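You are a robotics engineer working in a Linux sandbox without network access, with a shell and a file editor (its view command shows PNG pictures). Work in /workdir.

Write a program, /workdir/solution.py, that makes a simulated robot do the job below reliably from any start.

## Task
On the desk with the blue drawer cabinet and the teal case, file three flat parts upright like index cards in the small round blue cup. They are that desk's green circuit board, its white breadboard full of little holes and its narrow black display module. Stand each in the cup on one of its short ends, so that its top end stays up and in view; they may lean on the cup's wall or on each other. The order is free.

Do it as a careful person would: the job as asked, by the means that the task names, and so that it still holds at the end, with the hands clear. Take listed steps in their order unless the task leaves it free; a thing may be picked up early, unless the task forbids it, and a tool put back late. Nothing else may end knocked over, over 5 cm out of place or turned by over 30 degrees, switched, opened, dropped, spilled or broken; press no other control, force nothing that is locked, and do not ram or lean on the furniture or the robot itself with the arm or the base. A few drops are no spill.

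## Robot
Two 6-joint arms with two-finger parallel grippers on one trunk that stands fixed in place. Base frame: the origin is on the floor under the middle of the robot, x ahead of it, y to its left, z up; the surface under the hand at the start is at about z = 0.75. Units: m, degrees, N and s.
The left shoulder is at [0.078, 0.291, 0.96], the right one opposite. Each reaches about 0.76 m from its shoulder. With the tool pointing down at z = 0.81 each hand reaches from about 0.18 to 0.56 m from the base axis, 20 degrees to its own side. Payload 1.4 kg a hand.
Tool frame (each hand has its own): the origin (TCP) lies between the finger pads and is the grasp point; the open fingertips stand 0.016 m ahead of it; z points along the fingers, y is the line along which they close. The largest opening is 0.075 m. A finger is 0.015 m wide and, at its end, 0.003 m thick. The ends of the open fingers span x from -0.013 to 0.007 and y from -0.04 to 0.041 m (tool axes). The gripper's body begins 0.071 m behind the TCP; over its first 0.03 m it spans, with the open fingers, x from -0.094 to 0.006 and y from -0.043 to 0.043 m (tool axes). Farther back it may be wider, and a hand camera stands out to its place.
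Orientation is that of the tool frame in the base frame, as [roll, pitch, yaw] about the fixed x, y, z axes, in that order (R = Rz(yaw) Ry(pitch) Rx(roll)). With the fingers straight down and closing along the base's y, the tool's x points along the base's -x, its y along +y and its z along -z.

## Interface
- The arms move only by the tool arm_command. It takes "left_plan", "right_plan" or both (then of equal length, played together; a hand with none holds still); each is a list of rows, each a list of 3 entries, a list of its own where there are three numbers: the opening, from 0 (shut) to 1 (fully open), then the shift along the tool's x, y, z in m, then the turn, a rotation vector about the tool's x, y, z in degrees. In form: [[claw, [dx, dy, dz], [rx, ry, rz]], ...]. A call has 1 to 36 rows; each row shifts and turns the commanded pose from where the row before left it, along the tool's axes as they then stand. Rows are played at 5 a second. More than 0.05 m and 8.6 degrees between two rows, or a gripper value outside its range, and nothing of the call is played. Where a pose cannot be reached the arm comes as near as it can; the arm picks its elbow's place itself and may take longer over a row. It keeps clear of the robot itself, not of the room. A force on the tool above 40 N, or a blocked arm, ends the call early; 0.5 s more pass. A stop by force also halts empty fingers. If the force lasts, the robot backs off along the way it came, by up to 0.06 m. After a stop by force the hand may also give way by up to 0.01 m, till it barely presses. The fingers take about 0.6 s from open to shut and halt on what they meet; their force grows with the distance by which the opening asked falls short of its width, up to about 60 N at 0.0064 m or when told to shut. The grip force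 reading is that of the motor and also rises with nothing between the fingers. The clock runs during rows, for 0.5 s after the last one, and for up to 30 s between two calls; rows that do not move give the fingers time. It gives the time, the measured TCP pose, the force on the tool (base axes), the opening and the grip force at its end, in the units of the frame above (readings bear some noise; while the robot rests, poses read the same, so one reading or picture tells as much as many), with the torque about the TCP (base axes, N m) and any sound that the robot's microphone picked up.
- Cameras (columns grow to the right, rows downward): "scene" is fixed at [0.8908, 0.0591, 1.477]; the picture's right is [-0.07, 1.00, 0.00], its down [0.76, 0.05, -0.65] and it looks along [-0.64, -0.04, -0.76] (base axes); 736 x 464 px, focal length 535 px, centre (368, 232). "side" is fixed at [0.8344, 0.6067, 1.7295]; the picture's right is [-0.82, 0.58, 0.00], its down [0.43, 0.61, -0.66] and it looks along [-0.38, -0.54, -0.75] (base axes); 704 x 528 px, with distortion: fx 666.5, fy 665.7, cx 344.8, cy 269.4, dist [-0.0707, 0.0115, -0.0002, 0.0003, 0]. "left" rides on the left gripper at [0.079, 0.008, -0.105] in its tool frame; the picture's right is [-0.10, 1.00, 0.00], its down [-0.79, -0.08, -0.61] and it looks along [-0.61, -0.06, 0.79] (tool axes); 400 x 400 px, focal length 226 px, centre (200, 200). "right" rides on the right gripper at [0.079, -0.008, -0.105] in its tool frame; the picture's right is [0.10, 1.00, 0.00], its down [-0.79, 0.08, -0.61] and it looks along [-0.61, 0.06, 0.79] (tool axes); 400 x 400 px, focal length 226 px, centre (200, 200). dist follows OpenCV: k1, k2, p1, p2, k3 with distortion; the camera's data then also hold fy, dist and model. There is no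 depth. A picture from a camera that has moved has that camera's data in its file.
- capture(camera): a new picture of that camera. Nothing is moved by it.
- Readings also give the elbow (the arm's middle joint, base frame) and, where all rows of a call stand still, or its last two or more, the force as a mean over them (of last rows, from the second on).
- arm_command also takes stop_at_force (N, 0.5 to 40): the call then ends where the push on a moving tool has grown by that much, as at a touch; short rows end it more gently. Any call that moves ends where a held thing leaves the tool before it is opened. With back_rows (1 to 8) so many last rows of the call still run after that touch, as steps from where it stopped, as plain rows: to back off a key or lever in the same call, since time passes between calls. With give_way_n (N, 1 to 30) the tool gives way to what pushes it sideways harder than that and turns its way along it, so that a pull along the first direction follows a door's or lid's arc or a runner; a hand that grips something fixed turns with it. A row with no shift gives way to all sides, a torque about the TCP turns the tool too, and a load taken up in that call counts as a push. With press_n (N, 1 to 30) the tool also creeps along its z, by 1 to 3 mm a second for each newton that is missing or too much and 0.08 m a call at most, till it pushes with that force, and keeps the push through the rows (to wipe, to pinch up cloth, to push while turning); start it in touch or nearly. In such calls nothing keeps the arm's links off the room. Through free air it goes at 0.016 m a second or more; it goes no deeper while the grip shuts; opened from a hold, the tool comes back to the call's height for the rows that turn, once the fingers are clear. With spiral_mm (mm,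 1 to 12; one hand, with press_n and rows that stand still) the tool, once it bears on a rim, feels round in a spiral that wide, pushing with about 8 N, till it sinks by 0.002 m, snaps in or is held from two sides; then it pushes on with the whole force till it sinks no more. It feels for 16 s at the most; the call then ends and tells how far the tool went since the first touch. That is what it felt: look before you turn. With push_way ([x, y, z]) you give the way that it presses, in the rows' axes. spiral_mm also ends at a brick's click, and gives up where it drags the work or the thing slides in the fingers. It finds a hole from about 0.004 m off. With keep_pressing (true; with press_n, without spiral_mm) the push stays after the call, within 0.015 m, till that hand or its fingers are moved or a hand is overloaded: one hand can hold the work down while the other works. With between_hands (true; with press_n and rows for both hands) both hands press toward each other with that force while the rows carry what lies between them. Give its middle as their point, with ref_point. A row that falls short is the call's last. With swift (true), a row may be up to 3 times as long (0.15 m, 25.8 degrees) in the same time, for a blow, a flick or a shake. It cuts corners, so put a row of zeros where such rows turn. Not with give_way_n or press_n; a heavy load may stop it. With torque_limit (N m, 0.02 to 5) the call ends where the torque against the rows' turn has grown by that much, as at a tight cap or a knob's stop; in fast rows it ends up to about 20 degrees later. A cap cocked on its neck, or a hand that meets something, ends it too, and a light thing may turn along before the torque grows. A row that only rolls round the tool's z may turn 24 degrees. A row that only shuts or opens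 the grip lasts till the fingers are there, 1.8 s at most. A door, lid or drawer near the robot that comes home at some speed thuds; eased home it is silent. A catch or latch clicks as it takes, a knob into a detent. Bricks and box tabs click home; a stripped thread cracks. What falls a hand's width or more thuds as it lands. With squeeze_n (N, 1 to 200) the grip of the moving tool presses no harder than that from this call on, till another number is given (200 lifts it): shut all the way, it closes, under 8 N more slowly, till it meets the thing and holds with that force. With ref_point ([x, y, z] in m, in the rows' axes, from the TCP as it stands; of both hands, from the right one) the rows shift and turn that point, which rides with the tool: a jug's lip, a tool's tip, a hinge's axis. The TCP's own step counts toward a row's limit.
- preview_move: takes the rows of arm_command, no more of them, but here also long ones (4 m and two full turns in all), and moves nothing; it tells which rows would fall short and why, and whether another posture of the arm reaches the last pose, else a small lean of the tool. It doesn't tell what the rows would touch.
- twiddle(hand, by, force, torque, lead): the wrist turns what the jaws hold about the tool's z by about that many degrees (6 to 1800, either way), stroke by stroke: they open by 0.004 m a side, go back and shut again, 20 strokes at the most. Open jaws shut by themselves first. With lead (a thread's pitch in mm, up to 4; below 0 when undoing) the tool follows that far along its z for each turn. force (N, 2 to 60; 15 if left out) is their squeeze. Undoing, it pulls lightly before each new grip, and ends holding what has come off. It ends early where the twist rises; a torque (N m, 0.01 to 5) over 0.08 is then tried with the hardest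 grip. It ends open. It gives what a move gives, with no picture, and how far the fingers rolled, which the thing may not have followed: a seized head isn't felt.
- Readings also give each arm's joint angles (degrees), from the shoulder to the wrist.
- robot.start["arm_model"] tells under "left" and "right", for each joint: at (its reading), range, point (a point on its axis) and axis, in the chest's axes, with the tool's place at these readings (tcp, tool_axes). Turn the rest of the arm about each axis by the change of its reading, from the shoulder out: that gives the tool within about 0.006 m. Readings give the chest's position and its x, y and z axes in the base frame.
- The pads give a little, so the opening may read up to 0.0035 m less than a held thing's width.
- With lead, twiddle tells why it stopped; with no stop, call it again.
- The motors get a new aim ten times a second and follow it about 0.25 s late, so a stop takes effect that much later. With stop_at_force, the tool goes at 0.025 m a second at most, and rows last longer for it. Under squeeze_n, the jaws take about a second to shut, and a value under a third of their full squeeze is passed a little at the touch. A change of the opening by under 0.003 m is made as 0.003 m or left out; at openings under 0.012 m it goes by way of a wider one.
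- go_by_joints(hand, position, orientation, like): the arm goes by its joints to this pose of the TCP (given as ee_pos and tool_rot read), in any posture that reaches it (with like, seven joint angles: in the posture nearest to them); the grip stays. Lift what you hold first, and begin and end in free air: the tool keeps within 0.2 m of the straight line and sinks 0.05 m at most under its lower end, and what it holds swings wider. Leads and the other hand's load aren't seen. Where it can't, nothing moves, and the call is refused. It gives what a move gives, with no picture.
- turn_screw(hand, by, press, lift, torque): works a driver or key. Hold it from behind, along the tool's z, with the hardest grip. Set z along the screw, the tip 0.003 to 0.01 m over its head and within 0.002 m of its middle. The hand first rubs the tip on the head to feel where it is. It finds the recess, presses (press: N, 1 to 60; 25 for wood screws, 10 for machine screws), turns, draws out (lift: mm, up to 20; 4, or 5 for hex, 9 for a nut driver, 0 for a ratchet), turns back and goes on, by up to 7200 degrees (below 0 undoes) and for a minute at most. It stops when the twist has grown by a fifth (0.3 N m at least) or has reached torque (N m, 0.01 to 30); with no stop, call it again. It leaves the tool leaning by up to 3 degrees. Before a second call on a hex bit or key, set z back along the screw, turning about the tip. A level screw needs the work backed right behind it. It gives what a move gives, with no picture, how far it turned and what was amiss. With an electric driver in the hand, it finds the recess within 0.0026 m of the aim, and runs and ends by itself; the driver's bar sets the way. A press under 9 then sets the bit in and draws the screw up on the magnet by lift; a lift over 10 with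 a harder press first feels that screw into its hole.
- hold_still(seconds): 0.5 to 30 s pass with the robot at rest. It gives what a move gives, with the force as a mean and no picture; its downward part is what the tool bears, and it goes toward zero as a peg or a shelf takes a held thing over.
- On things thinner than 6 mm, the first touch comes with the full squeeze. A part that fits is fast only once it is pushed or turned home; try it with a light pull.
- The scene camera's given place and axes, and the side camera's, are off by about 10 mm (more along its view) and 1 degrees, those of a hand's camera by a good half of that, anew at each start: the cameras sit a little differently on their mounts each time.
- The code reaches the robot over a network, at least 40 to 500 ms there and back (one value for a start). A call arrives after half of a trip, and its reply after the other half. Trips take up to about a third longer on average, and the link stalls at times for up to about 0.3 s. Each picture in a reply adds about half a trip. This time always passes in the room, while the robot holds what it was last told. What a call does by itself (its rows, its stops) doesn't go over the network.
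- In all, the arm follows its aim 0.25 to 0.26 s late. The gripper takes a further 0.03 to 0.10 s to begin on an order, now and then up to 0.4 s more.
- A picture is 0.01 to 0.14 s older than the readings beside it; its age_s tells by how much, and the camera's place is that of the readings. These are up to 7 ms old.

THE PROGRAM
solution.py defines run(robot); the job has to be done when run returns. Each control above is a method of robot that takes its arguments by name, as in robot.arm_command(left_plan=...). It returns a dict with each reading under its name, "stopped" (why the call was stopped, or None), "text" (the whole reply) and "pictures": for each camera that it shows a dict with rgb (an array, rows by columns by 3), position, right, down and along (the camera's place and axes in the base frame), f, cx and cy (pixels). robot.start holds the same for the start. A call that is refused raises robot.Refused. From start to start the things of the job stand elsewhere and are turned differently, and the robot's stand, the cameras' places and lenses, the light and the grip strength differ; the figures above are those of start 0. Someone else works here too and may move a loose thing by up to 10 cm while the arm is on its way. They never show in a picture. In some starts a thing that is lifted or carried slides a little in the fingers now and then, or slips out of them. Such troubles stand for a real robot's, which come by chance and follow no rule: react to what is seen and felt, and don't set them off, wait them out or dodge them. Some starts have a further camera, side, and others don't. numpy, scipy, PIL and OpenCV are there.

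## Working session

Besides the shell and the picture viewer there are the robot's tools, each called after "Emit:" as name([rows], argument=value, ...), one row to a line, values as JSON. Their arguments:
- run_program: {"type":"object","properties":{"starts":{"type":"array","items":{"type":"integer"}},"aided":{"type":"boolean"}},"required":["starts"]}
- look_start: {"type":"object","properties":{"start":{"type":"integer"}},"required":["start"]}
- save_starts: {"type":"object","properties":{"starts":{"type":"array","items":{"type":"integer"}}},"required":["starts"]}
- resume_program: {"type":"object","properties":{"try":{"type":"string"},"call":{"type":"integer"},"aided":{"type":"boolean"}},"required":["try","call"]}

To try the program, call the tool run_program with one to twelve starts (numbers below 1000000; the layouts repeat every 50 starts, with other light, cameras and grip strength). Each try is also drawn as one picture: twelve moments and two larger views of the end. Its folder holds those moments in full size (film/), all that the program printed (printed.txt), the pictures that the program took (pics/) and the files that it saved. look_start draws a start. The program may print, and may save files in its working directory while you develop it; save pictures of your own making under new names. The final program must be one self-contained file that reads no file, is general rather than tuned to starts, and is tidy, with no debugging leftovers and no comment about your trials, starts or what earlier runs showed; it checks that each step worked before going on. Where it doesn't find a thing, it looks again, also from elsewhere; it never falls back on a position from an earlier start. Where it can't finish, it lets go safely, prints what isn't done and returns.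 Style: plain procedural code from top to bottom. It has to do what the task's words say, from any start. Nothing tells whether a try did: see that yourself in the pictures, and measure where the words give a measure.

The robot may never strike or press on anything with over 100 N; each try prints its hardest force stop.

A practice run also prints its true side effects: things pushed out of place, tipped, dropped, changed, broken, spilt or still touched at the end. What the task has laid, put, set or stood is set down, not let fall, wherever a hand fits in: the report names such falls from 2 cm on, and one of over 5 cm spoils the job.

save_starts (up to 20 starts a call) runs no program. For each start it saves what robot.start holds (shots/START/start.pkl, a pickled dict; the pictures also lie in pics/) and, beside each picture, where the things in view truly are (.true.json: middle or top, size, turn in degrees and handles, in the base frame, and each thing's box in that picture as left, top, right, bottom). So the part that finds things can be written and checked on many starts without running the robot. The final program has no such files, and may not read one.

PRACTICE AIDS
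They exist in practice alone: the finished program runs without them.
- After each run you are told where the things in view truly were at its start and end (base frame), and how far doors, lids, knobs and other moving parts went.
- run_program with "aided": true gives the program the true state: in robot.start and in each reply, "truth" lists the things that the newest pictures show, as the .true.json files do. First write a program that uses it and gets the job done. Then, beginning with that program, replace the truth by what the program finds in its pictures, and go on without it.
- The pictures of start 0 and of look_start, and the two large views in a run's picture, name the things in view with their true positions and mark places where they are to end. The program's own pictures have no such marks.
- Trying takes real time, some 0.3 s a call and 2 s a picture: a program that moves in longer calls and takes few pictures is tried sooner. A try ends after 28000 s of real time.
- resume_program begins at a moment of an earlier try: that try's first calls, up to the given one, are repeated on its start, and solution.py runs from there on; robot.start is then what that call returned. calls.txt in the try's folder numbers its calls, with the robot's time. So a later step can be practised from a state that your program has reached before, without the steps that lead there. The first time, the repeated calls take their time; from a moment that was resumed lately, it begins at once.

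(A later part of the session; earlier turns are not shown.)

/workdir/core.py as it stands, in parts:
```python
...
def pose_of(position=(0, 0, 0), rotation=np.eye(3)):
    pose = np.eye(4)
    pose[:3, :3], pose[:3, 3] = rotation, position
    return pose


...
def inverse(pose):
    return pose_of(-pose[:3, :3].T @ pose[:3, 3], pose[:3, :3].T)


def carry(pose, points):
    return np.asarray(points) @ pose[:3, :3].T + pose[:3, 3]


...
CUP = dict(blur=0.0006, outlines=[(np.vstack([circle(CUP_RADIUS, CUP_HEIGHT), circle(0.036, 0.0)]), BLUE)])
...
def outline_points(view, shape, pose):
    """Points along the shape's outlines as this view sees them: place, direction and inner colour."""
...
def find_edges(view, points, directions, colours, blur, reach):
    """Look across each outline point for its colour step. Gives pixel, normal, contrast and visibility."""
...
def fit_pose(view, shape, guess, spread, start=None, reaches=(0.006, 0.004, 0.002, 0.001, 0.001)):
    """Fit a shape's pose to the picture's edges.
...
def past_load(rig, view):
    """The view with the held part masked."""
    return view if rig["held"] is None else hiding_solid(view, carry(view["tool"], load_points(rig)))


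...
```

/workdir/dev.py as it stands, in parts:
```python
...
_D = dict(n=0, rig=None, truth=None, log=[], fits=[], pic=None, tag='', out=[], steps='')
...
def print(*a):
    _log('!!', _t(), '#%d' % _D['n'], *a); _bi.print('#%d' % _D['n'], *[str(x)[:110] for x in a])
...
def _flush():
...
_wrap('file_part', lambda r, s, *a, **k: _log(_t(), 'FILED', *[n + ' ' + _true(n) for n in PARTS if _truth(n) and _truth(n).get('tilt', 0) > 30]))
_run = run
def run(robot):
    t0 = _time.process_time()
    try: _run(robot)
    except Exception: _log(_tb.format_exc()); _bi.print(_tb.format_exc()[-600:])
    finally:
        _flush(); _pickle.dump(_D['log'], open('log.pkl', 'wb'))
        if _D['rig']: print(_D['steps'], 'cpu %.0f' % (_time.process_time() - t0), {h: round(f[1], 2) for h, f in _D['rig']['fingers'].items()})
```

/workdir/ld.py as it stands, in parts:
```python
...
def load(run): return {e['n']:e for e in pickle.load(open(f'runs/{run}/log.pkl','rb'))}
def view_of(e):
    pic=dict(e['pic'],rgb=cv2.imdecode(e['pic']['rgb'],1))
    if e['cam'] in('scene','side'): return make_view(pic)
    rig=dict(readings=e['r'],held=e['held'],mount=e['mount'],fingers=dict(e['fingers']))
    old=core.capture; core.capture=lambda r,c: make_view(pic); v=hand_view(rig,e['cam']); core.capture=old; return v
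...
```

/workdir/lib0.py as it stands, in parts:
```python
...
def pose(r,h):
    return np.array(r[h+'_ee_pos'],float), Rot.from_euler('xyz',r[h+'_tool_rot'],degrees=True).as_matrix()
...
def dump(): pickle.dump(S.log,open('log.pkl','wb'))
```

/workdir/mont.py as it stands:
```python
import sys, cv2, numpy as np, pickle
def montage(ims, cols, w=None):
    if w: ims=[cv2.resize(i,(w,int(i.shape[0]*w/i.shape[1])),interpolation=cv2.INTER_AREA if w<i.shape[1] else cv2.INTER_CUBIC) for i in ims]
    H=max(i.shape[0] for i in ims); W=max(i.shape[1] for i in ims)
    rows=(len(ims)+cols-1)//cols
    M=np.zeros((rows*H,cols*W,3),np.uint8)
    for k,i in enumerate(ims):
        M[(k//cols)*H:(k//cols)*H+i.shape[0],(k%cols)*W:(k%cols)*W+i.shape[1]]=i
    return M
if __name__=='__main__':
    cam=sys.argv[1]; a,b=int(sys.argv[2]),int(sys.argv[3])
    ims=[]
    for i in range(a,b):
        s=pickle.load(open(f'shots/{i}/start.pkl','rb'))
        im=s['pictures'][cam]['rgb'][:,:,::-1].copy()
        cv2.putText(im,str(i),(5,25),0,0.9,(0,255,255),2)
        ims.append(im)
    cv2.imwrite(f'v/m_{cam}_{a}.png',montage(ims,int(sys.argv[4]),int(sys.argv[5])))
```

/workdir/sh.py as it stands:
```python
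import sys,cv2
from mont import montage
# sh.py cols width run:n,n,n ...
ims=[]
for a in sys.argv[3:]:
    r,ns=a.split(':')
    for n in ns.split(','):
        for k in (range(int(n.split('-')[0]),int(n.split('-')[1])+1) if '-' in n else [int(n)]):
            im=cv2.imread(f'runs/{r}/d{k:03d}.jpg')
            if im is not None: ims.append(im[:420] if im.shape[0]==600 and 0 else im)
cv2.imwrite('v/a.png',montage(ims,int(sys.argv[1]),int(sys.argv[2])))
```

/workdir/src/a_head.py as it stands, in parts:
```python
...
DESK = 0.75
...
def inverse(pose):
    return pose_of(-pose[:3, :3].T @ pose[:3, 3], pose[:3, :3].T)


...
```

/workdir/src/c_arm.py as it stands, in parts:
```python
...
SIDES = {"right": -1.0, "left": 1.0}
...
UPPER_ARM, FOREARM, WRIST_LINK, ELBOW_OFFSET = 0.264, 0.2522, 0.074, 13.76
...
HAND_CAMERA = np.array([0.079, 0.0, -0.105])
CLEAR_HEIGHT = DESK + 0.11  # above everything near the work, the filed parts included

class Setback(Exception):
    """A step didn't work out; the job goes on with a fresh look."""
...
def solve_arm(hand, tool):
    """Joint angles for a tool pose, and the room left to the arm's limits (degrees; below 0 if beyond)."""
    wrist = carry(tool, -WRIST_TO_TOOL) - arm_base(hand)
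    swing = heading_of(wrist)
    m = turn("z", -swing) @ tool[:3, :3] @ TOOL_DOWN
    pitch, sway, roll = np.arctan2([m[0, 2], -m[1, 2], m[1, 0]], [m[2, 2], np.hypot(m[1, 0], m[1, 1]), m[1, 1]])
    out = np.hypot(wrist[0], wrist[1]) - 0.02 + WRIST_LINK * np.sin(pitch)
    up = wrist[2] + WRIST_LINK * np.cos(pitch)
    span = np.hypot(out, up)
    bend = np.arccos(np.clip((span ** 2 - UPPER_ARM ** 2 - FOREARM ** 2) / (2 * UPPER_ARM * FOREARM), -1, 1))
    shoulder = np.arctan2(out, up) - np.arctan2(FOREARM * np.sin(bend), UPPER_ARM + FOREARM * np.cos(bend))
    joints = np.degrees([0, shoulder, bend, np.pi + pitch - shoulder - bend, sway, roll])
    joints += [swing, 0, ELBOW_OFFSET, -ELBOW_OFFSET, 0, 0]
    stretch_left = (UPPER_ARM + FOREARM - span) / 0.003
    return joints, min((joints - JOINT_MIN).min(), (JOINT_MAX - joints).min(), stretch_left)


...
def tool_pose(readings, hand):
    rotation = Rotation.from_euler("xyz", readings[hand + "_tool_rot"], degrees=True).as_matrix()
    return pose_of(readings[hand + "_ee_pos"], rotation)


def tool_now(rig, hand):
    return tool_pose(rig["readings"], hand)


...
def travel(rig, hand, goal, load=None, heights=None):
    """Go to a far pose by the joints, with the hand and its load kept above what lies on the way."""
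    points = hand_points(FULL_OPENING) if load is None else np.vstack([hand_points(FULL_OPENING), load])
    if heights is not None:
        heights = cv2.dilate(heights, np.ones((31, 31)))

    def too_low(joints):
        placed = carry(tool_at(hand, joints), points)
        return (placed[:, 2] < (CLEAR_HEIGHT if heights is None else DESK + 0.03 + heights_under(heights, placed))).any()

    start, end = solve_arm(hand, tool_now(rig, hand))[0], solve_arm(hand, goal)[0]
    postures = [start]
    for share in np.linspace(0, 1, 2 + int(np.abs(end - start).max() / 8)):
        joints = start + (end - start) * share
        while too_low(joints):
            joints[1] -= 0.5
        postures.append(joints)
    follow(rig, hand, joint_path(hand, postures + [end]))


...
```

```bash
cd /workdir; sed -n 175,400p runs/009_start34/log.txt | cut -c1-170; python3 sh.py 4 450 009_start34:83-89,97-101
```

```text
[919.9]    #104 find 0.66 [-0.3  0.2 -8.1][-0.6 -1.6  1. ] sup 0.86
[925.4]    #105 find 0.58 [-5.4 -1.3  6.3][0.7 0.7 0. ] sup 0.84
[930.8]    #106 find 0.63 [-0.2 -0.   1.1][ 0.4 -0.3  0.1] sup 0.84
[936.1]    touch off [-1.  -0.6  0.5] [-0.4  0.2  0. ] F [-5.9, -3.8, 2.3]
[936.1]    #107 find 0.61 [-0.3 -0.6 -0.5][-1.3 -0.4 -0. ] sup 0.83
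[939.4]    fingers 0.0452 moved [ 3.4  1.1 -0.3]
[942.3]    #108 hold change [-1.1  0.6 -1.3][ 0.   0.5 -0.7] sup 0.92 w 0.0452 tip [21.8 -0.4  2. ]
!! [945.2] #108 circuit board: the right arm was stopped: stopped in row 5 (right hand): the held thing left the tool; the commanded pose is now the measured one
[947.0]    fingers 0.017 moved [-0.1  0.1  0.3]
[961.1] survey #109 circuit board scene [462. -52.] 88 TRUE [0.464, -0.063, 0.755] yaw -92.0 tilt 0
STEP file right 1.3 q [  22.   48.   89.   42.    5. -115.] lean 5 to 
[969.5]    #110 find 0.68 [-4.  -0.8 -4. ][ 0.4 -1.7  0.9] sup 0.88
[977.5]    #111 find 0.57 [-1.   1.5  6.9][-0.6 -3.6  0.3] sup 0.79
[980.5]    #112 find 0.60 [-3.1 -1.7  0.7][ 0.  -0.3 -0.2] sup 0.79
[982.2]    #113 find 0.60 [0.3 0.2 0.1][-0.  -0.1 -0. ] sup 0.79
[988.9]    touch off [-2.2 -0.1  0.8] [ 0.7 -0.1  0.1] F [-4.0, -2.3, 5.3]
[988.9]    #114 find 0.60 [ 0.5  0.5 -0.5][ 0.1 -0.   0.1] sup 0.79
[992.1]    fingers 0.0452 moved [ 2.8  0.5 -0.2]
[995.0]    #115 hold change [-1.2 -0.1 -1. ][-1.4  0.   0.2] sup 0.78 w 0.0452 tip [-18.9   0.2   1.5]
!! [1008.0] #116 circuit board: it doesn't sit in the fingers as it should
[1020.4]    #117 hold change [-0.7 -0.1 -3.4][ 0.5  4.1 -0.4] sup 0.80 w 0.0452 tip [-18.5   0.2   3.6]
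[1028.7]    touch off [ 1.9  1.8 -0.6] [-0.3  0.4 -0.3] F [-2.9, -1.2, 3.7]
[1031.6]    fingers 0.0571 moved [-1.7 -0.9 -0.6]
[1036.3]    fingers 0.069 moved [1.9 0.3 2. ]
[1048.3] survey #118 circuit board scene [460. -52.] 84 TRUE [0.461, -0.06, 0.755] yaw -96.0 tilt 0
STEP move right 2.1 q [36. 65. 54. 61.  0. 48.] lean 0 to [435. -70.]
[1060.8]    #119 find 0.65 [ 4.5  0.9 -7.9][-0.1 -2.1  1. ] sup 0.84
[1068.7]    #120 find 0.53 [-6.6 -1.6  7.8][ 0.8 -0.6 -0.1] sup 0.81
[1073.0]    #121 find 0.58 [-0.4 -0.   0. ][-0.  -0.2  0.1] sup 0.79
[1079.6]    touch off [-1.5 -0.3 -0.9] [-0.2  0.3  0.4] F [-1.4, -1.3, 2.7]
[1079.6]    #122 find 0.61 [0.3 0.3 0.3][-0.3 -0.2  0.1] sup 0.83
[1082.9]    fingers 0.0452 moved [ 1.8  0.3 -0.1]
[1085.8]    #123 hold change [-0.4  0.1  0.6][-0.   0.1  0.3] sup 1.00 w 0.0452 tip [ 0.6 -0.1 -0.6]
[1089.3]    #124 hold change [0. 0. 0.][ 0.1 -0.1  0.1] sup 1.00 w 0.0452 tip [ 0.6 -0.1 -0.6]
[1099.8]    touch off [ 0.   0.1 -4.3] [ 0.1 -0.1 -0.1] F [-0.3, -0.4, 3.5]
[1102.7]    fingers 0.0571 moved [0.8 0.8 0. ]
[1115.5] survey #125 circuit board scene [434. -66.] 90 TRUE [0.436, -0.078, 0.755] yaw -90.0 tilt 0
STEP file right 0.5 q [  21.   42.   99.   37.    5. -112.] lean 5 to 
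[1123.6]    #126 find 0.66 [-4.2 -1.6 -4.2][-0.2 -1.9  0.8] sup 0.86
[1129.4]    #127 find 0.57 [-1.1  1.2  6.7][-0.2 -3.6  0.4] sup 0.79
[1134.8]    #128 find 0.60 [-2.8 -1.1  0.7][-0.2 -0.3 -0.3] sup 0.79
[1140.0]    #129 find 0.61 [ 0.2 -0.5  1. ][-0.2 -0.   0. ] sup 0.81
[1147.9]    touch off [1.1 1.3 0. ] [-0.1  0.4 -0.1] F [4.2, 0.7, 5.0]
[1147.9]    #130 find 0.61 [ 0.8  1.6 -0.9][0.3 0.1 0.2] sup 0.79
[1151.3]    fingers 0.0452 moved [-1.7 -0.2 -0.1]
[1154.8]    #131 hold change [-1.8 -0.5 -6.4][-2.1  5.9 -0.2] sup 0.82 w 0.0452 tip [-18.    0.2   5.1]
!! [1168.2] #132 circuit board: it doesn't sit in the fingers as it should
[1181.1]    #133 hold change [ 3.1  0.2 -0.8][ 0.9  0.9 -0.1] sup 0.84 w 0.0449 tip [-21.2   0.1   5.5]
[1190.3]    touch off [ 1.7  1.6 -4.1] [-0.4  0.5 -0.1] F [-2.8, -0.7, 3.1]
[1193.2]    fingers 0.0571 moved [-1.8 -1.1 -1.2]
[1198.1]    fingers 0.069 moved [ 0.3 -0.3  0. ]
[1209.5] survey #134 circuit board scene [430. -66.] 86 TRUE [0.432, -0.073, 0.755] yaw -94.0 tilt 0
STEP file right 0.5 q [40. 64. 56. 63. -4. 45.] lean 5 to 
[1222.4]    #135 find 0.66 [ 3.2  2.3 -7.9][-0.3 -1.8  0.9] sup 0.86
[1226.5]    #136 find 0.57 [-5.9 -1.1  6.1][0.7 0.5 0.1] sup 0.84
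[1229.6]    #137 find 0.62 [-0.3 -0.3  0.6][ 0.3 -0.3  0. ] sup 0.83
[1234.0]    touch off [-0.3  0.   0.6] [ 0.1 -0.2 -0.3] F [-6.0, -3.2, 1.7]
[1234.0]    #138 find 0.61 [-0.6 -0.5  0.3][-1.7 -0.3  0.1] sup 0.83
[1237.2]    fingers 0.0452 moved [ 0.9  0.3 -0.1]
[1240.1]    #139 hold change [ 0.2  0.4 -1. ][ 0.   0.8 -0.1] sup 0.88 w 0.0452 tip [21.5 -0.3  1.7]
!! [1253.1] #140 circuit board: it doesn't sit in the fingers as it should
[1265.2]    #141 hold change [3.2 0.2 3. ][ 0.1 -4.8  0.2] sup 0.85 w 0.0449 tip [-24.8   0.3   0.8]
[1271.7]    touch off [-8.  -2.3 -5.1] [-2.   0.4  0.3] F [-1.3, 0.7, 5.9]
[1274.6]    fingers 0.0568 moved [-2.6  0.   0.2]
[1279.5]    fingers 0.0694 moved [ 0.1 -0.2  0.1]
[1292.5] survey #142 circuit board scene [418. -65.] 85 TRUE [0.422, -0.076, 0.755] yaw -94.0 tilt 0
STEP drag right 2.8 q [ 42.  33. 121.   1.  -3.  82.] lean 25 to [393. -81.]
[1304.1]    #143 find 0.65 [ 0.4  1.5 -7.9][-0.5 -0.4  1.2] sup 0.86
[1313.8]    #144 find 0.55 [-3.7 -4.8  8.8][ 0.9 -0.8  0.1] sup 0.77
[1319.2]    #145 find 0.52 [-0.3 -0.1  0.6][ 0.1 -0.4  0.1] sup 0.82
[1324.7]    touch off [2.6 2.2 6.4] [ 1.   0.1 -0. ] F [-1.4, -1.0, 5.5]
[1343.8] survey #146 circuit board scene [380. -94.] 87 TRUE [0.387, -0.104, 0.755] yaw -93.0 tilt 0
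STEP file right 0.5 q [42. 50. 83. 50. -4. 44.] lean 5 to 
[1355.0]    #147 find 0.66 [-0.7 -1.8 -7.9][-1.  -0.6  1.1] sup 0.86
[1363.8]    #148 find 0.59 [-3.9 -2.6  6.4][ 0.8  0.7 -0.1] sup 0.86
[1366.9]    #149 find 0.64 [-0.9 -0.2 -0. ][ 0.3 -0.2  0. ] sup 0.84
[1372.5]    touch off [1.  0.5 0.6] [ 0.2 -0.   0.1] F [0.6, 2.0, 4.0]
[1372.5]    #150 find 0.61 [ 0.7 -0.7 -0.1][-1.5 -0.4 -0. ] sup 0.83
[1375.7]    fingers 0.0452 moved [-0.1 -0.1 -0.1]
[1378.7]    #151 hold change [-0.   0.2 -1.1][0.  0.6 0. ] sup 0.94 w 0.0452 tip [21.  -0.3  1.8]
[1391.1]    #152 hold change [0.2 0.1 0.1][ 0.7  1.6 -0.4] sup 0.78 w 0.0452 tip [-21.2  -0.    1.1]
[1391.1]    #152 track 0.25 [0. 0. 0.][-0.  0.  0.] lean 9.1 true 12
!! [1391.1] #152 circuit board: the cup is no longer where it was
[1402.0]    #153 hold change [-0.7 -0.2 -2.2][-0.7  1.3  0.5] sup 0.92 w 0.0452 tip [-20.5   0.3   2.9]
[1411.3]    touch off [ 0.7  0.2 -3.7] [0. 0. 0.] F [0.3, 0.5, 3.3]
[1414.2]    fingers 0.0571 moved [ 0.   0.2 -0.3]
[1419.0]    fingers 0.069 moved [0.2 0.4 0.5]
!! [1431.3] #153 not filed: ['circuit board']
!! [1431.3] #153  d:m d:f d:f b:d b:m b:f b:f c:m c:f c:f c:f c:f c:m c:f c:f c:d c:f cpu 68 {'right': 0.71, 'left': 0.64}
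```

View /workdir/v/a.png

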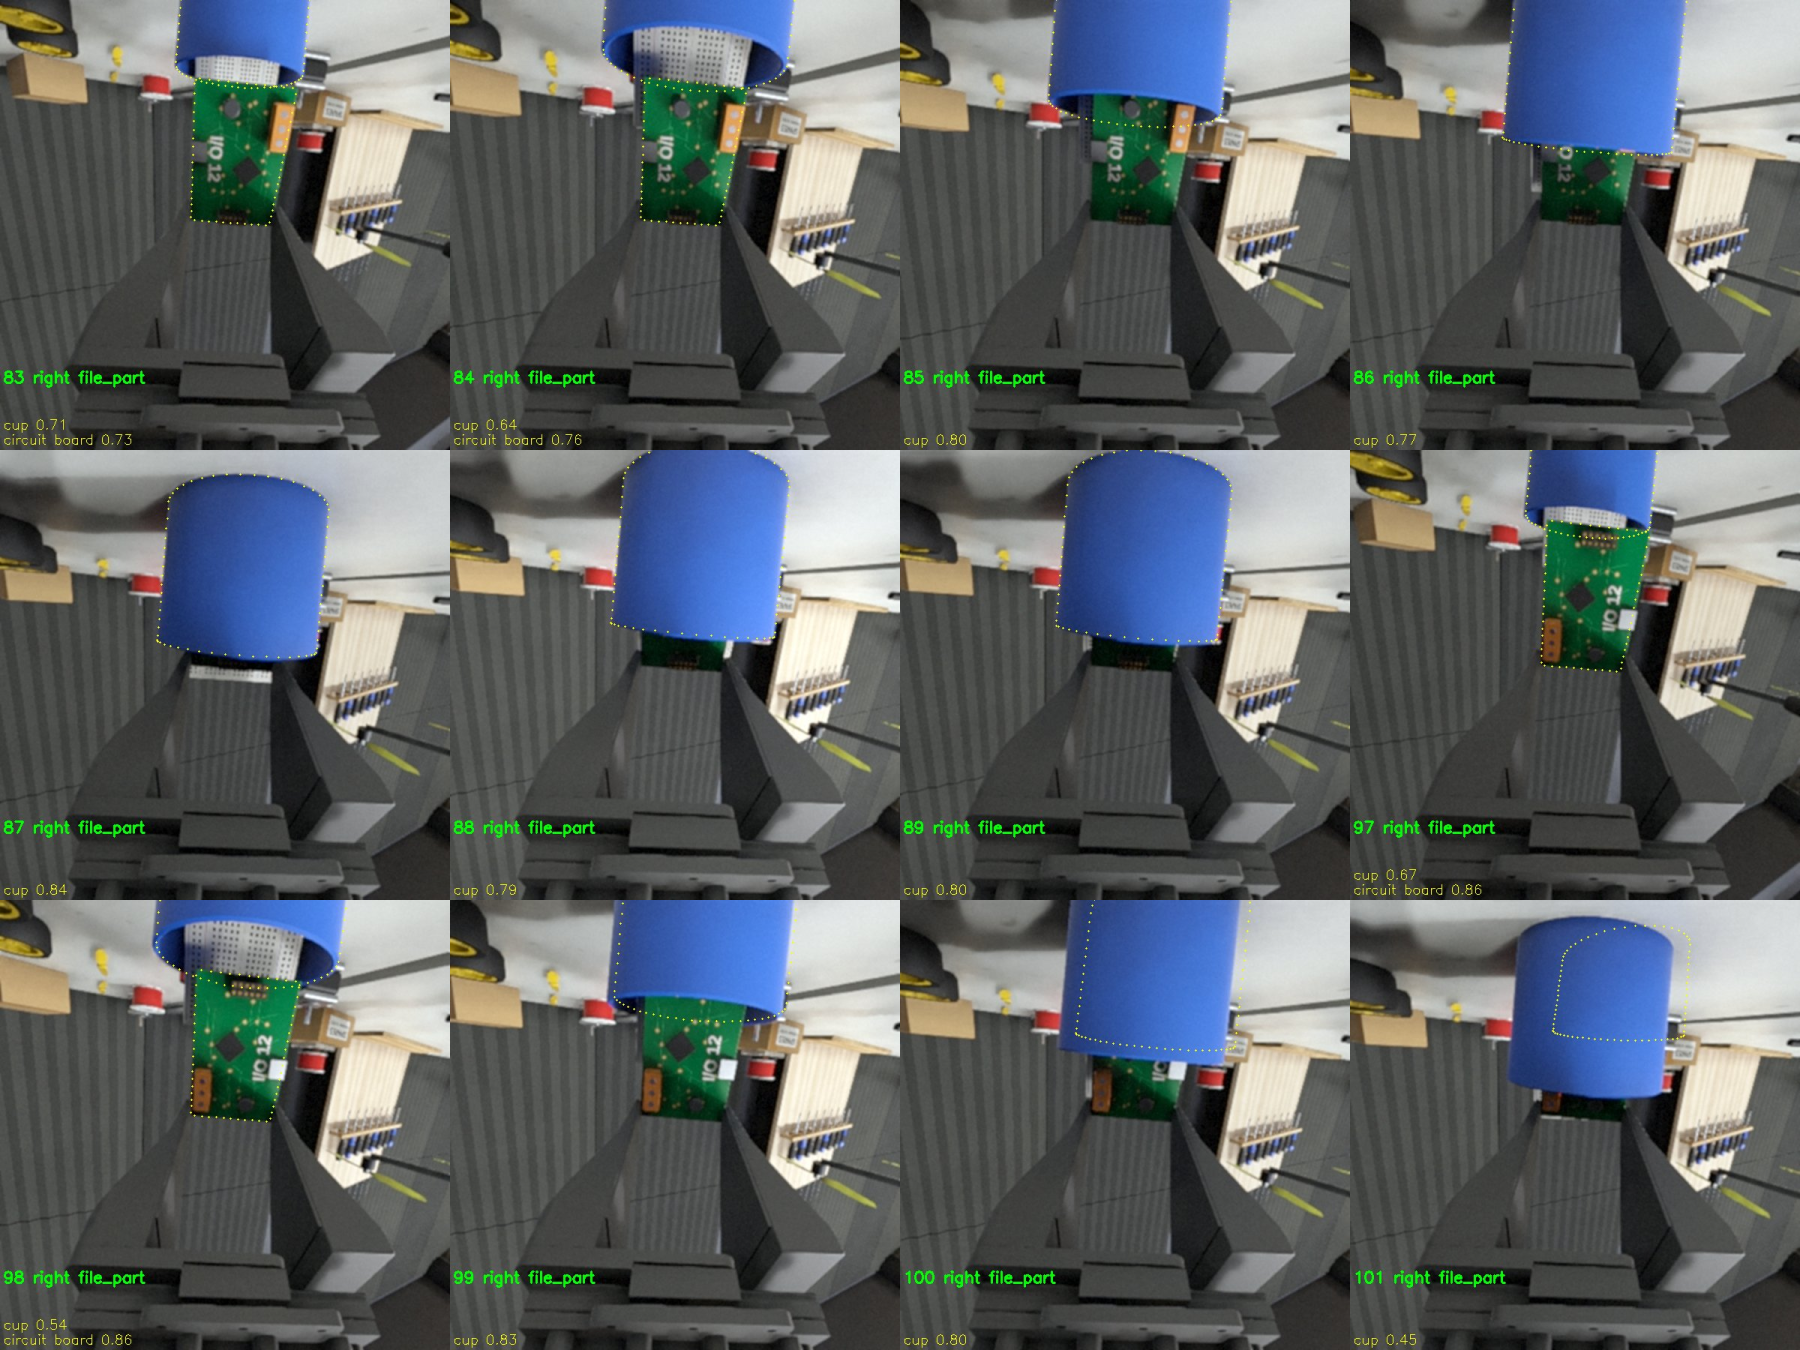

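```bash
cd /workdir; grep -E "#(8[4-9]|9[89]|10[01]|5[234]) " runs/009_start34/glides.txt | cut -c1-150; cat > t6.py <<'E'
from ld import *
L=load('009_start34')
for n in (98,99,100,101):
    e=L[n]; v=view_of(e)
    rig=dict(held=e['held']); v=past_load(rig,v)
    c=[c for c in e['calls'] if c[0]=='track'][0]
    print(n,'cam in cup',carry(inverse(c[1]),v['camera'][:3,3])*1000, [t['centre'] for t in e['truth'] if t['name']=='sorting cup'])
    for shift in ((0, 0, 0), (0, 0.009, 0), (0, -0.009, 0), (0.009, 0, 0), (-0.009, 0, 0)):
        p,s=fit_pose(v,CUP,c[1],(0.006, 0.006, 0.003, 1, 1, 0.01), c[1] @ pose_of(shift))
        pts,d,col=outline_points(v,CUP,p)
        edge,nrm,con,seen=find_edges(v,carry(p,pts),d@p[:3,:3].T,col,CUP['blur'],0.001)
        print('   ',(inverse(c[1])@p)[:3,3]*1000,round(s,2),len(pts),seen.sum(),'contrast pct',np.percentile(con[seen],[25,50,75]).round(3)*100)
E
python3 t6.py
```

```text
[471.7] #52 settle [-0.6  1.9 20.2] -> [-0.8  1.1  1.6] F [-0.1, -0.1, 1.2]
[472.9] #52 settle [-0.8  1.1  1.6] -> [-0.7  0.7  1.1] F [-2.3, -1.2, 0.6]
[474.0] #52 settle [-0.7  0.7  1.1] -> [-0.6  0.2 -3.6] F [-8.0, -3.8, 0.4]
[475.2] #52 settle [-0.6  0.2 -3.6] -> [-0.4  0.3 -3.5] F [-7.4, -2.2, 0.0]
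[476.8] #53 settle [-1.9  3.7 -4.2] -> [-0.4  1.3 -4.2] F [4.9, 2.6, -1.2]
[477.9] #53 settle [-0.4  1.3 -4.2] -> [ 0.1 -0.5 -5.4] F [4.1, 1.9, -1.5]
[479.1] #53 settle [ 0.1 -0.5 -5.4] -> [-0.7 -1.1 -7.3] F [7.1, 3.5, -3.8]
[480.2] #53 settle [-0.7 -1.1 -7.3] -> [-0.9 -1.2 -3.4] F [0.0, 0.0, -2.4]
[482.0] #54 settle [-1.4 -1.5 13.3] -> [ 1.5  0.7 15.5] F [1.4, 0.6, -0.3]
[483.3] #54 settle [ 1.5  0.7 15.5] -> [1.1 0.6 9.4] F [-6.2, -3.3, 0.6]
[485.9] #54 settle [  0.   0. -80.] -> [ 0.7 -0.3 -8.7] F [11.5, 6.0, 0.1]
[487.0] #54 settle [ 0.7 -0.3 -8.7] -> [ 0.  -0.9 -4.3] F [5.5, 2.5, -0.2]
[736.9] #84 settle [ 0.   2.  18.2] -> [0.3 1.5 2.4] F [-1.4, -0.8, 0.6]
[738.0] #84 settle [0.3 1.5 2.4] -> [-0.9  0.2 -0.6] F [2.4, 1.5, 0.9]
[739.8] #85 settle [-2.4  2.7 17.1] -> [-1.   1.8  0.8] F [-0.8, 0.1, 2.5]
[741.0] #85 settle [-1.   1.8  0.8] -> [-0.2  0.9  0.4] F [0.7, 0.1, 2.9]
[742.9] #86 settle [-0.5  1.4 17.2] -> [ 1.  -0.9 -1.3] F [4.8, 1.7, 0.5]
[744.1] #86 settle [ 1.  -0.9 -1.3] -> [-0.3 -0.5 -3.2] F [1.2, 0.9, 1.0]
[745.2] #86 settle [-0.3 -0.5 -3.2] -> [-1.5 -1.4 -5.2] F [-2.9, -0.6, -0.2]
[746.4] #86 settle [-1.5 -1.4 -5.2] -> [-1.  -0.9 -3.9] F [-1.7, 0.2, -1.0]
[748.0] #87 settle [ 0.4 -0.9 -5.6] -> [ 0.4 -0.7 -5.1] F [3.8, 2.2, -1.8]
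[749.1] #87 settle [ 0.4 -0.7 -5.1] -> [ 0.1 -0.8 -5. ] F [3.9, 2.2, -3.0]
[750.3] #87 settle [ 0.1 -0.8 -5. ] -> [0.5 0.3 3. ] F [5.0, 1.6, -2.3]
[751.4] #87 settle [0.5 0.3 3. ] -> [0.4 0.4 2.8] F [5.9, 2.2, -1.5]
[753.0] #88 settle [ 2.1 -1.9  2. ] -> [-0.2 -2.  -1.9] F [5.8, 2.9, -2.6]
[754.1] #88 settle [-0.2 -2.  -1.9] -> [-0.6 -1.1 -1.9] F [0.8, -0.4, -1.9]
[755.3] #88 settle [-0.6 -1.1 -1.9] -> [0.2 0.9 0.3] F [6.0, 1.6, -2.4]
[757.0] #89 touch_down [-1.2 -0.1  7.7] -> [ 0.5  0.8 11.5] F [-3.9, -2.6, 0.2]
[758.2] #89 touch_down [0.5 0.8 4. ] -> [0.5 0.7 3.8] F [-4.6, -2.5, 0.7]
[759.3] #89 touch_down [0.5 0.7 4. ] -> [0.5 0.5 3.6] F [-6.5, -3.5, 1.4]
[761.7] #89 settle [  0.   0. -80.] -> [ -1.   -0.8 -25.7] F [-0.3, -0.5, -2.7]
[763.2] #89 settle [ -1.   -0.8 -25.7] -> [ 1.3 -0.1  6.2] F [7.0, 3.3, -0.7]
[848.9] #98 settle [ 0.4  2.6 18.9] -> [1.2 0.2 5.3] F [1.2, 0.6, 1.5]
[850.0] #98 settle [1.2 0.2 5.3] -> [-0.3 -0.4 -1.6] F [-1.2, 0.1, 2.4]
[851.2] #98 settle [-0.3 -0.4 -1.6] -> [ 0.2 -0.2 -1.2] F [-2.3, -1.3, 1.3]
[852.5] #98 settle [ 0.2 -0.2 -1.2] -> [ 0.2 -0.1 -1.1] F [-3.0, 0.1, 0.0]
[854.2] #99 settle [ 2.  -0.8 19.7] -> [-0.1 -0.7  2.2] F [0.1, 0.6, 1.7]
[855.4] #99 settle [-0.1 -0.7  2.2] -> [-0.9 -0.6 -2.4] F [-2.9, -0.7, 0.9]
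[856.5] #99 settle [-0.9 -0.6 -2.4] -> [ 0.1 -1.3 -1.7] F [0.9, 0.9, -0.8]
[857.7] #99 settle [ 0.1 -1.3 -1.7] -> [ 0.5  0.4 -0.2] F [-5.7, -2.2, 1.0]
[859.2] #100 settle [ 7.4 -1.5  9. ] -> [ 2.2 -1.5 -0.6] F [2.8, 1.6, 1.2]
[860.4] #100 settle [ 2.2 -1.5 -0.6] -> [ 0.4 -0.7 -3.2] F [3.1, 0.7, -0.7]
[861.5] #100 settle [ 0.4 -0.7 -3.2] -> [-0.1 -0.8 -3.4] F [9.2, 3.5, -3.1]
[862.7] #100 settle [-0.1 -0.8 -3.4] -> [-0.6 -0.6 -4.3] F [3.3, 0.7, -1.4]
[864.7] #101 settle [ 6.3 -8.6 23.6] -> [ 2.7  1.3 19.5] F [0.3, -0.2, 2.2]
[866.0] #101 settle [ 2.7  1.3 19.5] -> [ 3.2  1.6 14.1] F [-4.5, -3.6, 4.3]
[868.4] #101 settle [  0.   0. -80.] -> [ -4.8  -2.7 -41.7] F [0.4, -0.6, -3.0]
[870.2] #101 settle [ -4.8  -2.7 -41.7] -> [-0.8 -0.2 -2.5] F [2.6, 1.5, -3.3]
98 cam in cup [-130.8  -11.6  104.5] [[0.694, -0.004, 0.78]]
    [-2.1 -0.6  0.7] 0.54 78 22 contrast pct [ 0.  26.  35.4]
    [-1.1  7.  -2.4] 0.16 78 22 contrast pct [0.  0.  0.7]
    [-2.5 -7.1  0.5] 0.0 78 23 contrast pct [0.  0.  0.2]
    [-2.1 -0.6  0.7] 0.54 78 22 contrast pct [ 0.  26.  35.4]
    [-2.1 -0.6  0.7] 0.51 78 22 contrast pct [ 0.  25.9 35.3]
99 cam in cup [-130.3  -11.    81.6] [[0.694, -0.004, 0.78]]
    [-2.   1.1  1.2] 0.83 78 34 contrast pct [0. 0. 0.]
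    [0.1 8.2 0. ] 0.34 78 33 contrast pct [0.  0.  1.7]
    [-3.1 -7.5 -1.5] 0.16 78 31 contrast pct [0.  0.  0.5]
    [-2.   1.1  1.2] 0.83 78 34 contrast pct [0. 0. 0.]
    [-2.   1.2  1.2] 0.83 78 34 contrast pct [0. 0. 0.]
100 cam in cup [-127.2   -8.1   58.6] [[0.694, -0.004, 0.78]]
    [-5.   5.1  2.9] 0.8 78 45 contrast pct [0.  0.3 3.9]
    [-5.   5.1  2.9] 0.8 78 45 contrast pct [0.  0.3 3.9]
    [-1.9 -3.   2.2] 0.14 78 45 contrast pct [ 0.   1.4 19.7]
    [-5.   5.1  2.9] 0.8 78 45 contrast pct [0.  0.3 3.9]
    [-5.   5.1  2.9] 0.8 78 45 contrast pct [0.  0.4 4.2]
101 cam in cup [-121.4   -1.6   39. ] [[0.692, -0.003, 0.78]]
    [-2.   3.2 -0.3] 0.2 78 43 contrast pct [ 0.  31.  35.1]
    [-5.4  8.1 -0.2] 0.45 78 46 contrast pct [0.  0.  0.4]
    [ 1.6 -4.4 -0.5] 0.11 78 46 contrast pct [0.  2.4 4.6]
    [2.4 1.6 1.1] 0.19 78 39 contrast pct [0.  0.3 2.4]
    [-5.2  1.3 -0.4] 0.13 78 43 contrast pct [0.  0.  4.4]
```

```bash
cd /workdir; cat > t6.py <<'E'
from ld import *
L=load('009_start34')
for n in sorted(L):
    for c in L[n]['calls']:
        if c[0]=='track' and n>60: R=c[2][:3,:3]; print(n,'%.1e'%np.abs(R.T@R-np.eye(3)).max(),end='; ')
E
python3 t6.py; echo; head -c 1200 runs/009_start34/calls.txt; echo; ls runs/009_start34 | grep -v "^d[0-9]"; python3 - <<'E'
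import pickle
L=pickle.load(open('/workdir/runs/009_start34/log.pkl','rb'))
print(L[20]['r'])
E
```

```text
63 9.4e-09; 64 2.8e-08; 65 8.4e-08; 66 2.5e-07; 67 7.6e-07; 68 2.3e-06; 83 6.8e-06; 84 2.1e-05; 85 6.2e-05; 86 1.8e-04; 87 5.5e-04; 88 1.7e-03; 89 5.0e-03; 97 1.5e-02; 98 4.4e-02; 99 1.3e-01; 100 3.3e-01; 101 7.0e-01; 152 7.0e-01; 
1 5.4 s arm_command
2 7.2 s arm_command
3 11.5 s arm_command
4 13.1 s arm_command
5 13.3 s capture
6 24.3 s arm_command
7 25.9 s arm_command
8 26.1 s capture
9 34.3 s arm_command
10 35.7 s arm_command
11 36.8 s arm_command
12 37.1 s capture
13 48.1 s arm_command
14 49.5 s arm_command
15 49.7 s capture
16 57.9 s arm_command
17 59.1 s arm_command
18 60.4 s arm_command
19 60.7 s capture
20 71.8 s arm_command
21 74.8 s arm_command
22 75.0 s capture
23 78.4 s arm_command
24 79.6 s arm_command
25 80.9 s arm_command
26 82.1 s arm_command
27 83.2 s arm_command
28 83.5 s capture
29 85.2 s arm_command
30 86.3 s arm_command
31 87.5 s arm_command
32 88.7 s arm_command
33 88.9 s capture
34 90.7 s arm_command
35 91.8 s arm_command
36 92.1 s capture
37 94.0 s arm_command
38 95.2 s arm_command
39 96.3 s arm_command
40 97.5 s arm_command
41 97.7 s capture
42 100.8 s arm_command
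43 102.4 s arm_command
44 103.9 s arm_command
45 104.2 s capture
46 112.0 s arm_command
47 112.3 s capture
48 113.9 s arm_command
49 115.1 s arm_command
50 116.6 s arm_command
51 117.8 s arm_command
52 118.9 s arm_command
53 120.1 s arm_command
54 121.2 s arm_command
55 122.4 s arm_command
56 124.2 s arm_command
57 125.9 s a
calls.txt
film
film.png
glides.txt
log.pkl
log.txt
pics
printed.txt
solution.py
{'stopped': None, 't': 213.6, 'left_ee_pos': [0.2311, 0.2212, 1.1494], 'left_tool_rot': [179.5, 45.0, 154.3], 'left_wrist_force': [-0.3, -1.1, 0.3], 'left_torque': [-0.01, -0.01, 0.02], 'left_grip_width': 0.0751, 'left_grip_force': 0.1, 'left_joint angles': [24.7, -35.2, 0.0, 95.1, 75.1, 89.8, -0.7], 'left_elbow': [-0.06, 0.3551, 1.1761], 'right_ee_pos': [0.4844, -0.0656, 0.7661], 'right_tool_rot': [-178.0, -3.5, -35.2], 'right_wrist_force': [-1.5, -0.4, 3.7], 'right_torque': [0.02, 0.08, -0.04], 'right_grip_width': 0.0561, 'right_grip_force': 0.1, 'right_joint angles': [34.7, 52.9, 0.0, 78.3, 45.7, 92.6, -110.2], 'right_elbow': [0.25, -0.1689, 1.1191], 'chest position': [-0.0, -0.0001, 0.96], 'chest axes': [[1.0, 0.0, 0.0001], [0.0, 1.0, 0.0], [-0.0001, 0.0, 1.0]], "right joints allow a turn about the tool's z of": [230.0, 0.0], "left joints allow a turn about the tool's z of": [140.0, -140.0], 'left_mean force': [0.07, -0.39, -0.11], 'right_mean force': [-2.62, -0.78, -0.01]}
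```

```bash
cd /workdir; cat > ed.py <<'E'
def sub(f,a,b,n=1):
    s=open(f).read(); assert s.count(a)>=1,(f,a); assert n!=1 or s.count(a)==1,('many',a); open(f,'w').write(s.replace(a,b))
def between(f,a,b,new):
    s=open(f).read(); i=s.index(a); j=s.index(b,i) if b else len(s); open(f,'w').write(s[:i]+new+s[j:])
A,B,C,D,J='src/a_head.py','src/b_vision.py','src/c_arm.py','src/d_plan.py','src/e_job.py'
E
python3 - <<'E'
from ed import *
sub(A,"    return pose_of(-pose[:3, :3].T @ pose[:3, 3], pose[:3, :3].T)","    return np.linalg.inv(pose)")
sub(C,"CLEAR_HEIGHT = DESK + 0.11 ","CLEAR_HEIGHT = DESK + 0.135 ")
sub(C,"    stretch_left = (UPPER_ARM + FOREARM - span) / 0.003","    stretch_left = (UPPER_ARM + FOREARM - 0.008 - span) / 0.003")
sub(C,"DESK + 0.03 + heights_under","DESK + 0.045 + heights_under")
sub(C,"""    start, end = solve_arm(hand, tool_now(rig, hand))[0], solve_arm(hand, goal)[0]
""","""    start, (end, room) = solve_arm(hand, tool_now(rig, hand))[0], solve_arm(hand, goal)
    if room < -1:
        raise Setback("it is out of reach")
""")
s=open('dev.py').read()
s=s.replace("""_run = run
def run(robot):
    t0""","""class _Proxy:
    def __init__(s, r): s.r = r; s.cmd = {h: tool_pose(r.start, h) for h in SIDES}; s.rec = []
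    def __getattr__(s, k): return getattr(s.r, k)
    def arm_command(s, **k):
        rep = s.r.arm_command(**k)
        for h in SIDES:
            if h + '_plan' in k:
                for _, d, w in k[h + '_plan']: s.cmd[h] = s.cmd[h] @ pose_of(d, Rotation.from_rotvec(w, degrees=True).as_matrix())
                if rep['stopped']: s.cmd[h] = tool_pose(rep, h)
                f = _sys._getframe(1); who = []
                while f and len(who) < 7:
                    if f.f_code.co_name != 'g': who.append(f.f_code.co_name)
                    f = f.f_back
                s.rec.append(dict(n=_D['n'], hand=h, t=rep['t'], cmd=s.cmd[h], tool=tool_pose(rep, h), q=rep[h + '_joint angles'], F=rep[h + '_wrist_force'], who=who, rows=len(k[h + '_plan']), stopped=rep['stopped'], text=rep['text'].split('t: ')[0][:300]))
        return rep
_run = run
def run(robot):
    robot = _Proxy(robot)
    t0""")
s=s.replace("_flush(); _pickle.dump(_D['log'], open('log.pkl', 'wb'))","_flush(); _pickle.dump(_D['log'], open('log.pkl', 'wb')); _pickle.dump(robot.rec, open('moves.pkl', 'wb'))")
open('dev.py','w').write(s)
E
./build.sh dev; cat e5.py; time OMP_NUM_THREADS=1 python3 e5.py "0,1,5,10,11,12,20,23,29,32,33,34,35" 2>&1 | cut -c1-200
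```

```text
from core import *
import core,pickle,sys,time
from ev1 import truths
from mont import montage
np.set_printoptions(precision=2,suppress=True,linewidth=170)
K={'breadboard':'breadboard','display module':'display','circuit board':'circuit board','cup':'cup'}
for i in (eval(sys.argv[1])):
    s=pickle.load(open(f'shots/{i}/start.pkl','rb')); v=make_view(s['pictures']['scene']); T=truths(i); t0=time.time()
    th={n:on_desk(T[k][0],T[k][1]) for n,k in K.items()}
    c=sightings(v,'cup',WORK_AREA)[0][1]; eye=v['camera'][:3,3]; c=eye+(c[:3,3]-eye)*(DESK-eye[2])/(c[2,3]-eye[2]); v['camera'][:2,3]+=th['cup'][:2,3]-c[:2]
    hand=choose_filing(th['cup'],height_map(v,th,'cup')); out=f'{i:2d} {hand["hand"]} {hand["way"]-bearing(hand["hand"],th["cup"]):.0f} {hand["tilts"]}'
    for n in PARTS:
        out+=' |'; H=height_map(v,th,n); p=th[n]
        for k in range(4):
            try: st=choose_step(hand,n,p,H,[])
            except Setback as e: out+=' NONE'; break
            q,sp=solve_arm(st['hand'],st['tool']); out+=' %s%s%.1f'%(st['kind'][0].upper(),st['hand'][0],st['cost'])
            if st['kind']!='file': out+='(%d,%d)'%(np.degrees(np.arccos(-st['tool'][2,2])),100*distance(p,st['target']))
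            if st['kind']=='file': break
            p=st['target']
        del th[n]
    print(out,'%.0fs'%(time.time()-t0),flush=True)
 0 right 0 [14, 10] | Mr2.5(38,24) Fr0.0 | Fr0.0 | Mr2.0(27,10) Fr0.0 1s
 1 right 0 [14, 10, 19] | Dl9.1(50,9) Dr4.6(50,6) Mr2.6(38,19) Fr0.0 | Mr3.2(27,33) Fr0.0 | Mr2.3(14,23) Fr0.0 3s
 5 right 0 [14, 10, 19] | Dr4.5(40,6) Mr2.5(38,18) Fr0.0 | Mr3.0(14,16) Fr0.0 | Mr2.5(27,12) Fr0.0 2s
10 right 0 [5, 0] | Mr2.4(14,16) Fr0.5 | Fr2.0 | Mr2.4(14,6) Fr0.5 1s
11 right 0 [14, 10, 19] | Dl4.7(40,15) Fr1.4 | Fr0.0 | Mr2.1(27,25) Fr0.0 1s
12 left 36 [14, 10] | Dr4.0(25,15) Fl1.4 | Mr2.0(14,25) Fl0.0 | Dr3.0(40,15) Fl0.3 2s
20 right 0 [14, 10, 19] | Dr23.6(56,2) Dr15.2(56,12) Dr9.1(40,11) Dr2.8(25,11) | Mr1.8(14,7) Fr0.0 | Mr2.2(27,10) Fr0.0 3s
23 right 0 [14, 10, 19] | Dl4.5(25,3) Ml3.4(38,20) Fr0.0 | Dr4.4(40,11) Fr1.0 | Mr2.7(27,3) Fr0.0 3s
29 right 0 [14, 10, 19] | Dr10.3(40,3) Dr11.1(40,3) Dr9.2(40,2) Mr6.0(38,15) | Dr2.5(25,9) Fr0.1 | Dr3.2(25,12) Fr0.2 3s
32 right 0 [14, 10, 19] | Mr2.2(27,19) Fr0.0 | Fr0.7 | Mr5.6(38,24) Fr0.0 1s
33 right 0 [14, 10, 19] | Mr3.2(38,22) Fr0.0 | Mr2.5(27,11) Fr0.0 | Ml9.3(38,20) Fr0.0 2s
34 right 0 [5] | Mr3.7(38,12) Fr0.5 | Dr4.6(40,8) Mr3.2(27,12) Fr0.5 | Mr3.4(38,11) Fr0.5 2s
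35 right 0 [14, 10, 19] | Dr5.0(40,9) Mr3.9(38,18) Fr0.0 | Dr2.6(25,3) Fr0.2 | Fr0.0 2s
real	0m26.412s
user	0m25.111s
sys	0m0.389s
```

```bash
cd /workdir; grep -vE "find|hold change|track" runs/009_start1/log.txt | cut -c1-200 | head -50; tail -20 runs/009_start1/glides.txt | cut -c1-130
```

```text
[ 17.3] survey #1 cup scene [487. 107.] -4 
filing right [14, 10, 19] 0
[ 27.3]    #2 cup [489.  126.9 771.6] axis [-6.1 -3.7] sup 0.97 TRUE [0.486, 0.1, 0.78] yaw 172.0 tilt 0
!! [ 27.3] #2 display module: things lie elsewhere than on the map
[ 35.8] survey #3 cup scene [489. 127.] 2 
filing right [14, 10, 19] 0
[ 45.9]    #4 cup [489.2 125.9 770.8] axis [-5.7 -2.9] sup 0.92 TRUE [0.486, 0.1, 0.78] yaw 172.0 tilt 0
[ 54.2] survey #5 display module scene [725. 106.] 38 TRUE [0.721, 0.083, 0.755] yaw 38.0 tilt 0
STEP drag left 9.1 q [-22.  76.  43.  20.   4. -85.] lean 40 to [638.  23.]
!! [ 69.2] #6 display module: things lie elsewhere than on the map
[ 82.6] survey #7 display module scene [726.  73.] 38 TRUE [0.721, 0.083, 0.755] yaw 38.0 tilt 0
STEP drag right 7.6 q [ 25.  86.  36.   2.   4. -87.] lean 56 to [649. -56.]
!! [ 98.6] #8 display module: things lie elsewhere than on the map
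[113.3] survey #9 display module scene [735.  99.] 38 TRUE [0.721, 0.083, 0.755] yaw 38.0 tilt 0
STEP drag left 10.1 q [-24.  77.  42.  21.   5. -85.] lean 40 to [648.  16.]
[161.9]    touch off [ 2.6 -2.   4.2] [-0.8 -0.1  0.1] F [-2.5, 2.7, 2.7]
[184.8] survey #15 display module scene [635.  -8.] 36 TRUE [0.63, 0.003, 0.755] yaw 36.0 tilt 0
STEP move right 2.9 q [25. 69. 51. 22.  6.  8.] lean 38 to [435. -20.]
!! [198.3] #16 display module: things lie elsewhere than on the map
[209.8] survey #17 display module scene [636.  22.] 36 TRUE [0.63, 0.003, 0.755] yaw 36.0 tilt 0
STEP move right 4.0 q [28. 75. 39. 28.  5.  6.] lean 38 to [435.   5.]
!! [229.4] #18 display module: the right arm was stopped: stopped in row 17 (right hand): the force on the tool passed its limit at 40 N (the readings are from after the stop); the commanded pose is n
[231.3]    fingers 0.068 moved [13.7  6.5 28.9]
!! [233.2] #18 display module: the right arm was stopped: stopped in row 3 (right hand): the force on the tool passed its limit at 40 N (the readings are from after the stop); the commanded pose is no
[235.0]    fingers 0.075 moved [ 6.4  4.5 10. ]
!! [237.5] #18 display module: the right arm was stopped: stopped in row 2 (right hand): the force on the tool passed its limit at 40 N (the readings are from after the stop); the commanded pose is no
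[239.2]    fingers 0.075 moved [-1.  -0.7 -1.2]
!! [240.4] #18 display module: the right arm was stopped: stopped in row 2 (right hand): the force on the tool passed its limit at 40 N (the readings are from after the stop); the commanded pose is no
[242.1]    fingers 0.075 moved [ -2.5  -1.8 -10.1]
!! [244.8] #18 display module: the right arm was stopped: stopped in row 2 (right hand): the force on the tool passed its limit at 46 N (the readings are from after the stop); the commanded pose is no
[246.5]    fingers 0.075 moved [ 8.3  4.2 12.3]
!! [248.9] #18 breadboard: the right arm was stopped: stopped in row 2 (right hand): the force on the tool passed its limit at 40 N (the readings are from after the stop); the commanded pose is now th
[250.5]    fingers 0.075 moved [ 0.7  0.7 -0.9]
!! [252.5] #18 breadboard: the right arm was stopped: stopped in row 3 (right hand): the force on the tool passed its limit at 40 N (the readings are from after the stop); the commanded pose is now th
[254.2]    fingers 0.075 moved [13.9  7.7 17.3]
!! [255.8] #18 breadboard: the right arm was stopped: stopped in row 3 (right hand): the force on the tool passed its limit at 40 N (the readings are from after the stop); the commanded pose is now th
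[257.4]    fingers 0.075 moved [-1.7 -1.1 -1.9]
!! [258.7] #18 breadboard: the right arm was stopped: stopped in row 2 (right hand): the force on the tool passed its limit at 40 N (the readings are from after the stop); the commanded pose is now th
[260.4]    fingers 0.075 moved [ 0.5  0.5 -2.1]
!! [262.1] #18 breadboard: the right arm was stopped: stopped in row 2 (right hand): the force on the tool passed its limit at 40 N (the readings are from after the stop); the commanded pose is now th
[263.8]    fingers 0.075 moved [2.8 2.3 0.8]
!! [265.6] #18 breadboard: the right arm was stopped: stopped in row 3 (right hand): the force on the tool passed its limit at 40 N (the readings are from after the stop); the commanded pose is now th
[267.2]    fingers 0.075 moved [ 0.6  0.7 -2.7]
!! [269.2] #18 breadboard: the right arm was stopped: stopped in row 3 (right hand): the force on the tool passed its limit at 40 N (the readings are from after the stop); the commanded pose is now th
[270.9]    fingers 0.075 moved [-6.7 -3.5 -6.2]
!! [272.6] #18 breadboard: the right arm was stopped: stopped in row 2 (right hand): the force on the tool passed its limit at 40 N (the readings are from after the stop); the commanded pose is now th
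[274.2]    fingers 0.075 moved [ 0.  0. -2.]
[289.3] survey #19 breadboard scene [ 634. -222.] 155 TRUE [0.625, -0.246, 0.754] yaw 155.0 tilt 0
STEP move right 3.6 q [ 12.  61.  67.  21. -22. -31.] lean 38 to [485. -20.]
[335.3]    touch off [ 1.7  0.4 -3.1] [-0.2 -0.3  0.2] F [-1.0, -0.4, 2.7]
[551.0] #46 settle [1.1 3.7 4.4] -> [0.5 0.9 0.3] F [0.6, 1.4, 0.8]
[553.2] #47 settle [-2.9  1.  18.3] -> [-0.4 -1.3  0.4] F [-2.8, -1.5, 1.9]
[554.5] #47 settle [-0.4 -1.3  0.4] -> [-0.6 -1.1 -0.6] F [-1.0, -0.7, 2.1]
[555.8] #47 settle [-0.6 -1.1 -0.6] -> [-0.9 -1.4 -2.8] F [-4.6, -4.3, 1.1]
[557.0] #47 settle [-0.9 -1.4 -2.8] -> [ 0.3 -0.7 -1.3] F [-2.4, -3.5, 1.3]
[559.1] #48 settle [ 2.  -2.6 17. ] -> [3.2 1.4 6.6] F [0.0, -0.5, 2.4]
[560.4] #48 settle [3.2 1.4 6.6] -> [-0.   0.1 -0.5] F [0.1, 0.2, 3.3]
[562.2] #49 settle [ 3.   1.3 -0.9] -> [-0.2 -1.4 -7. ] F [1.9, 1.0, -0.3]
[563.5] #49 settle [-0.2 -1.4 -7. ] -> [-0.9 -0.4 -6.3] F [1.8, 0.7, 0.2]
[564.8] #49 settle [-0.9 -0.4 -6.3] -> [-0.  -0.2 -2.9] F [2.4, 3.3, -1.7]
[566.1] #49 settle [-0.  -0.2 -2.9] -> [-0.3 -0.1 -1.1] F [4.3, 3.1, -3.1]
[568.1] #50 settle [-2.3 -0.4 12.9] -> [ 1.4  2.5 15.7] F [-1.7, -2.2, 1.5]
[569.6] #50 settle [ 1.4  2.5 15.7] -> [0.1 0.1 0.3] F [-0.2, -1.0, 1.7]
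[571.4] #51 settle [0.9 1.7 1.6] -> [-0.5  0.8 -0.6] F [-0.5, 0.3, 1.6]
[573.5] #52 touch_down [-1.4 -0.4  6.1] -> [-1.9 -1.4 -2.2] F [-1.5, -2.1, 1.7]
[574.8] #52 touch_down [-1.9 -1.4  4. ] -> [ 0.2 -0.1  1.2] F [-3.9, -2.3, 2.6]
[576.0] #52 touch_down [ 0.2 -0.1  4. ] -> [0.4 1.4 3.8] F [-2.7, -3.3, 2.8]
[577.3] #52 let_go [ 0.  0. -4.] -> [ 0.2 -0.1 -3.5] F [-0.5, -2.0, 0.8]
[580.9] #52 file_part [  0.   0. -25.] -> [ -0.3  -0.4 -15.9] F [0.0, 1.1, -2.3]
[583.1] #52 file_part [ 38.4  39.1 -34.4] -> [-0.   0.7  2.2] F [4.0, 4.2, -2.3]
```

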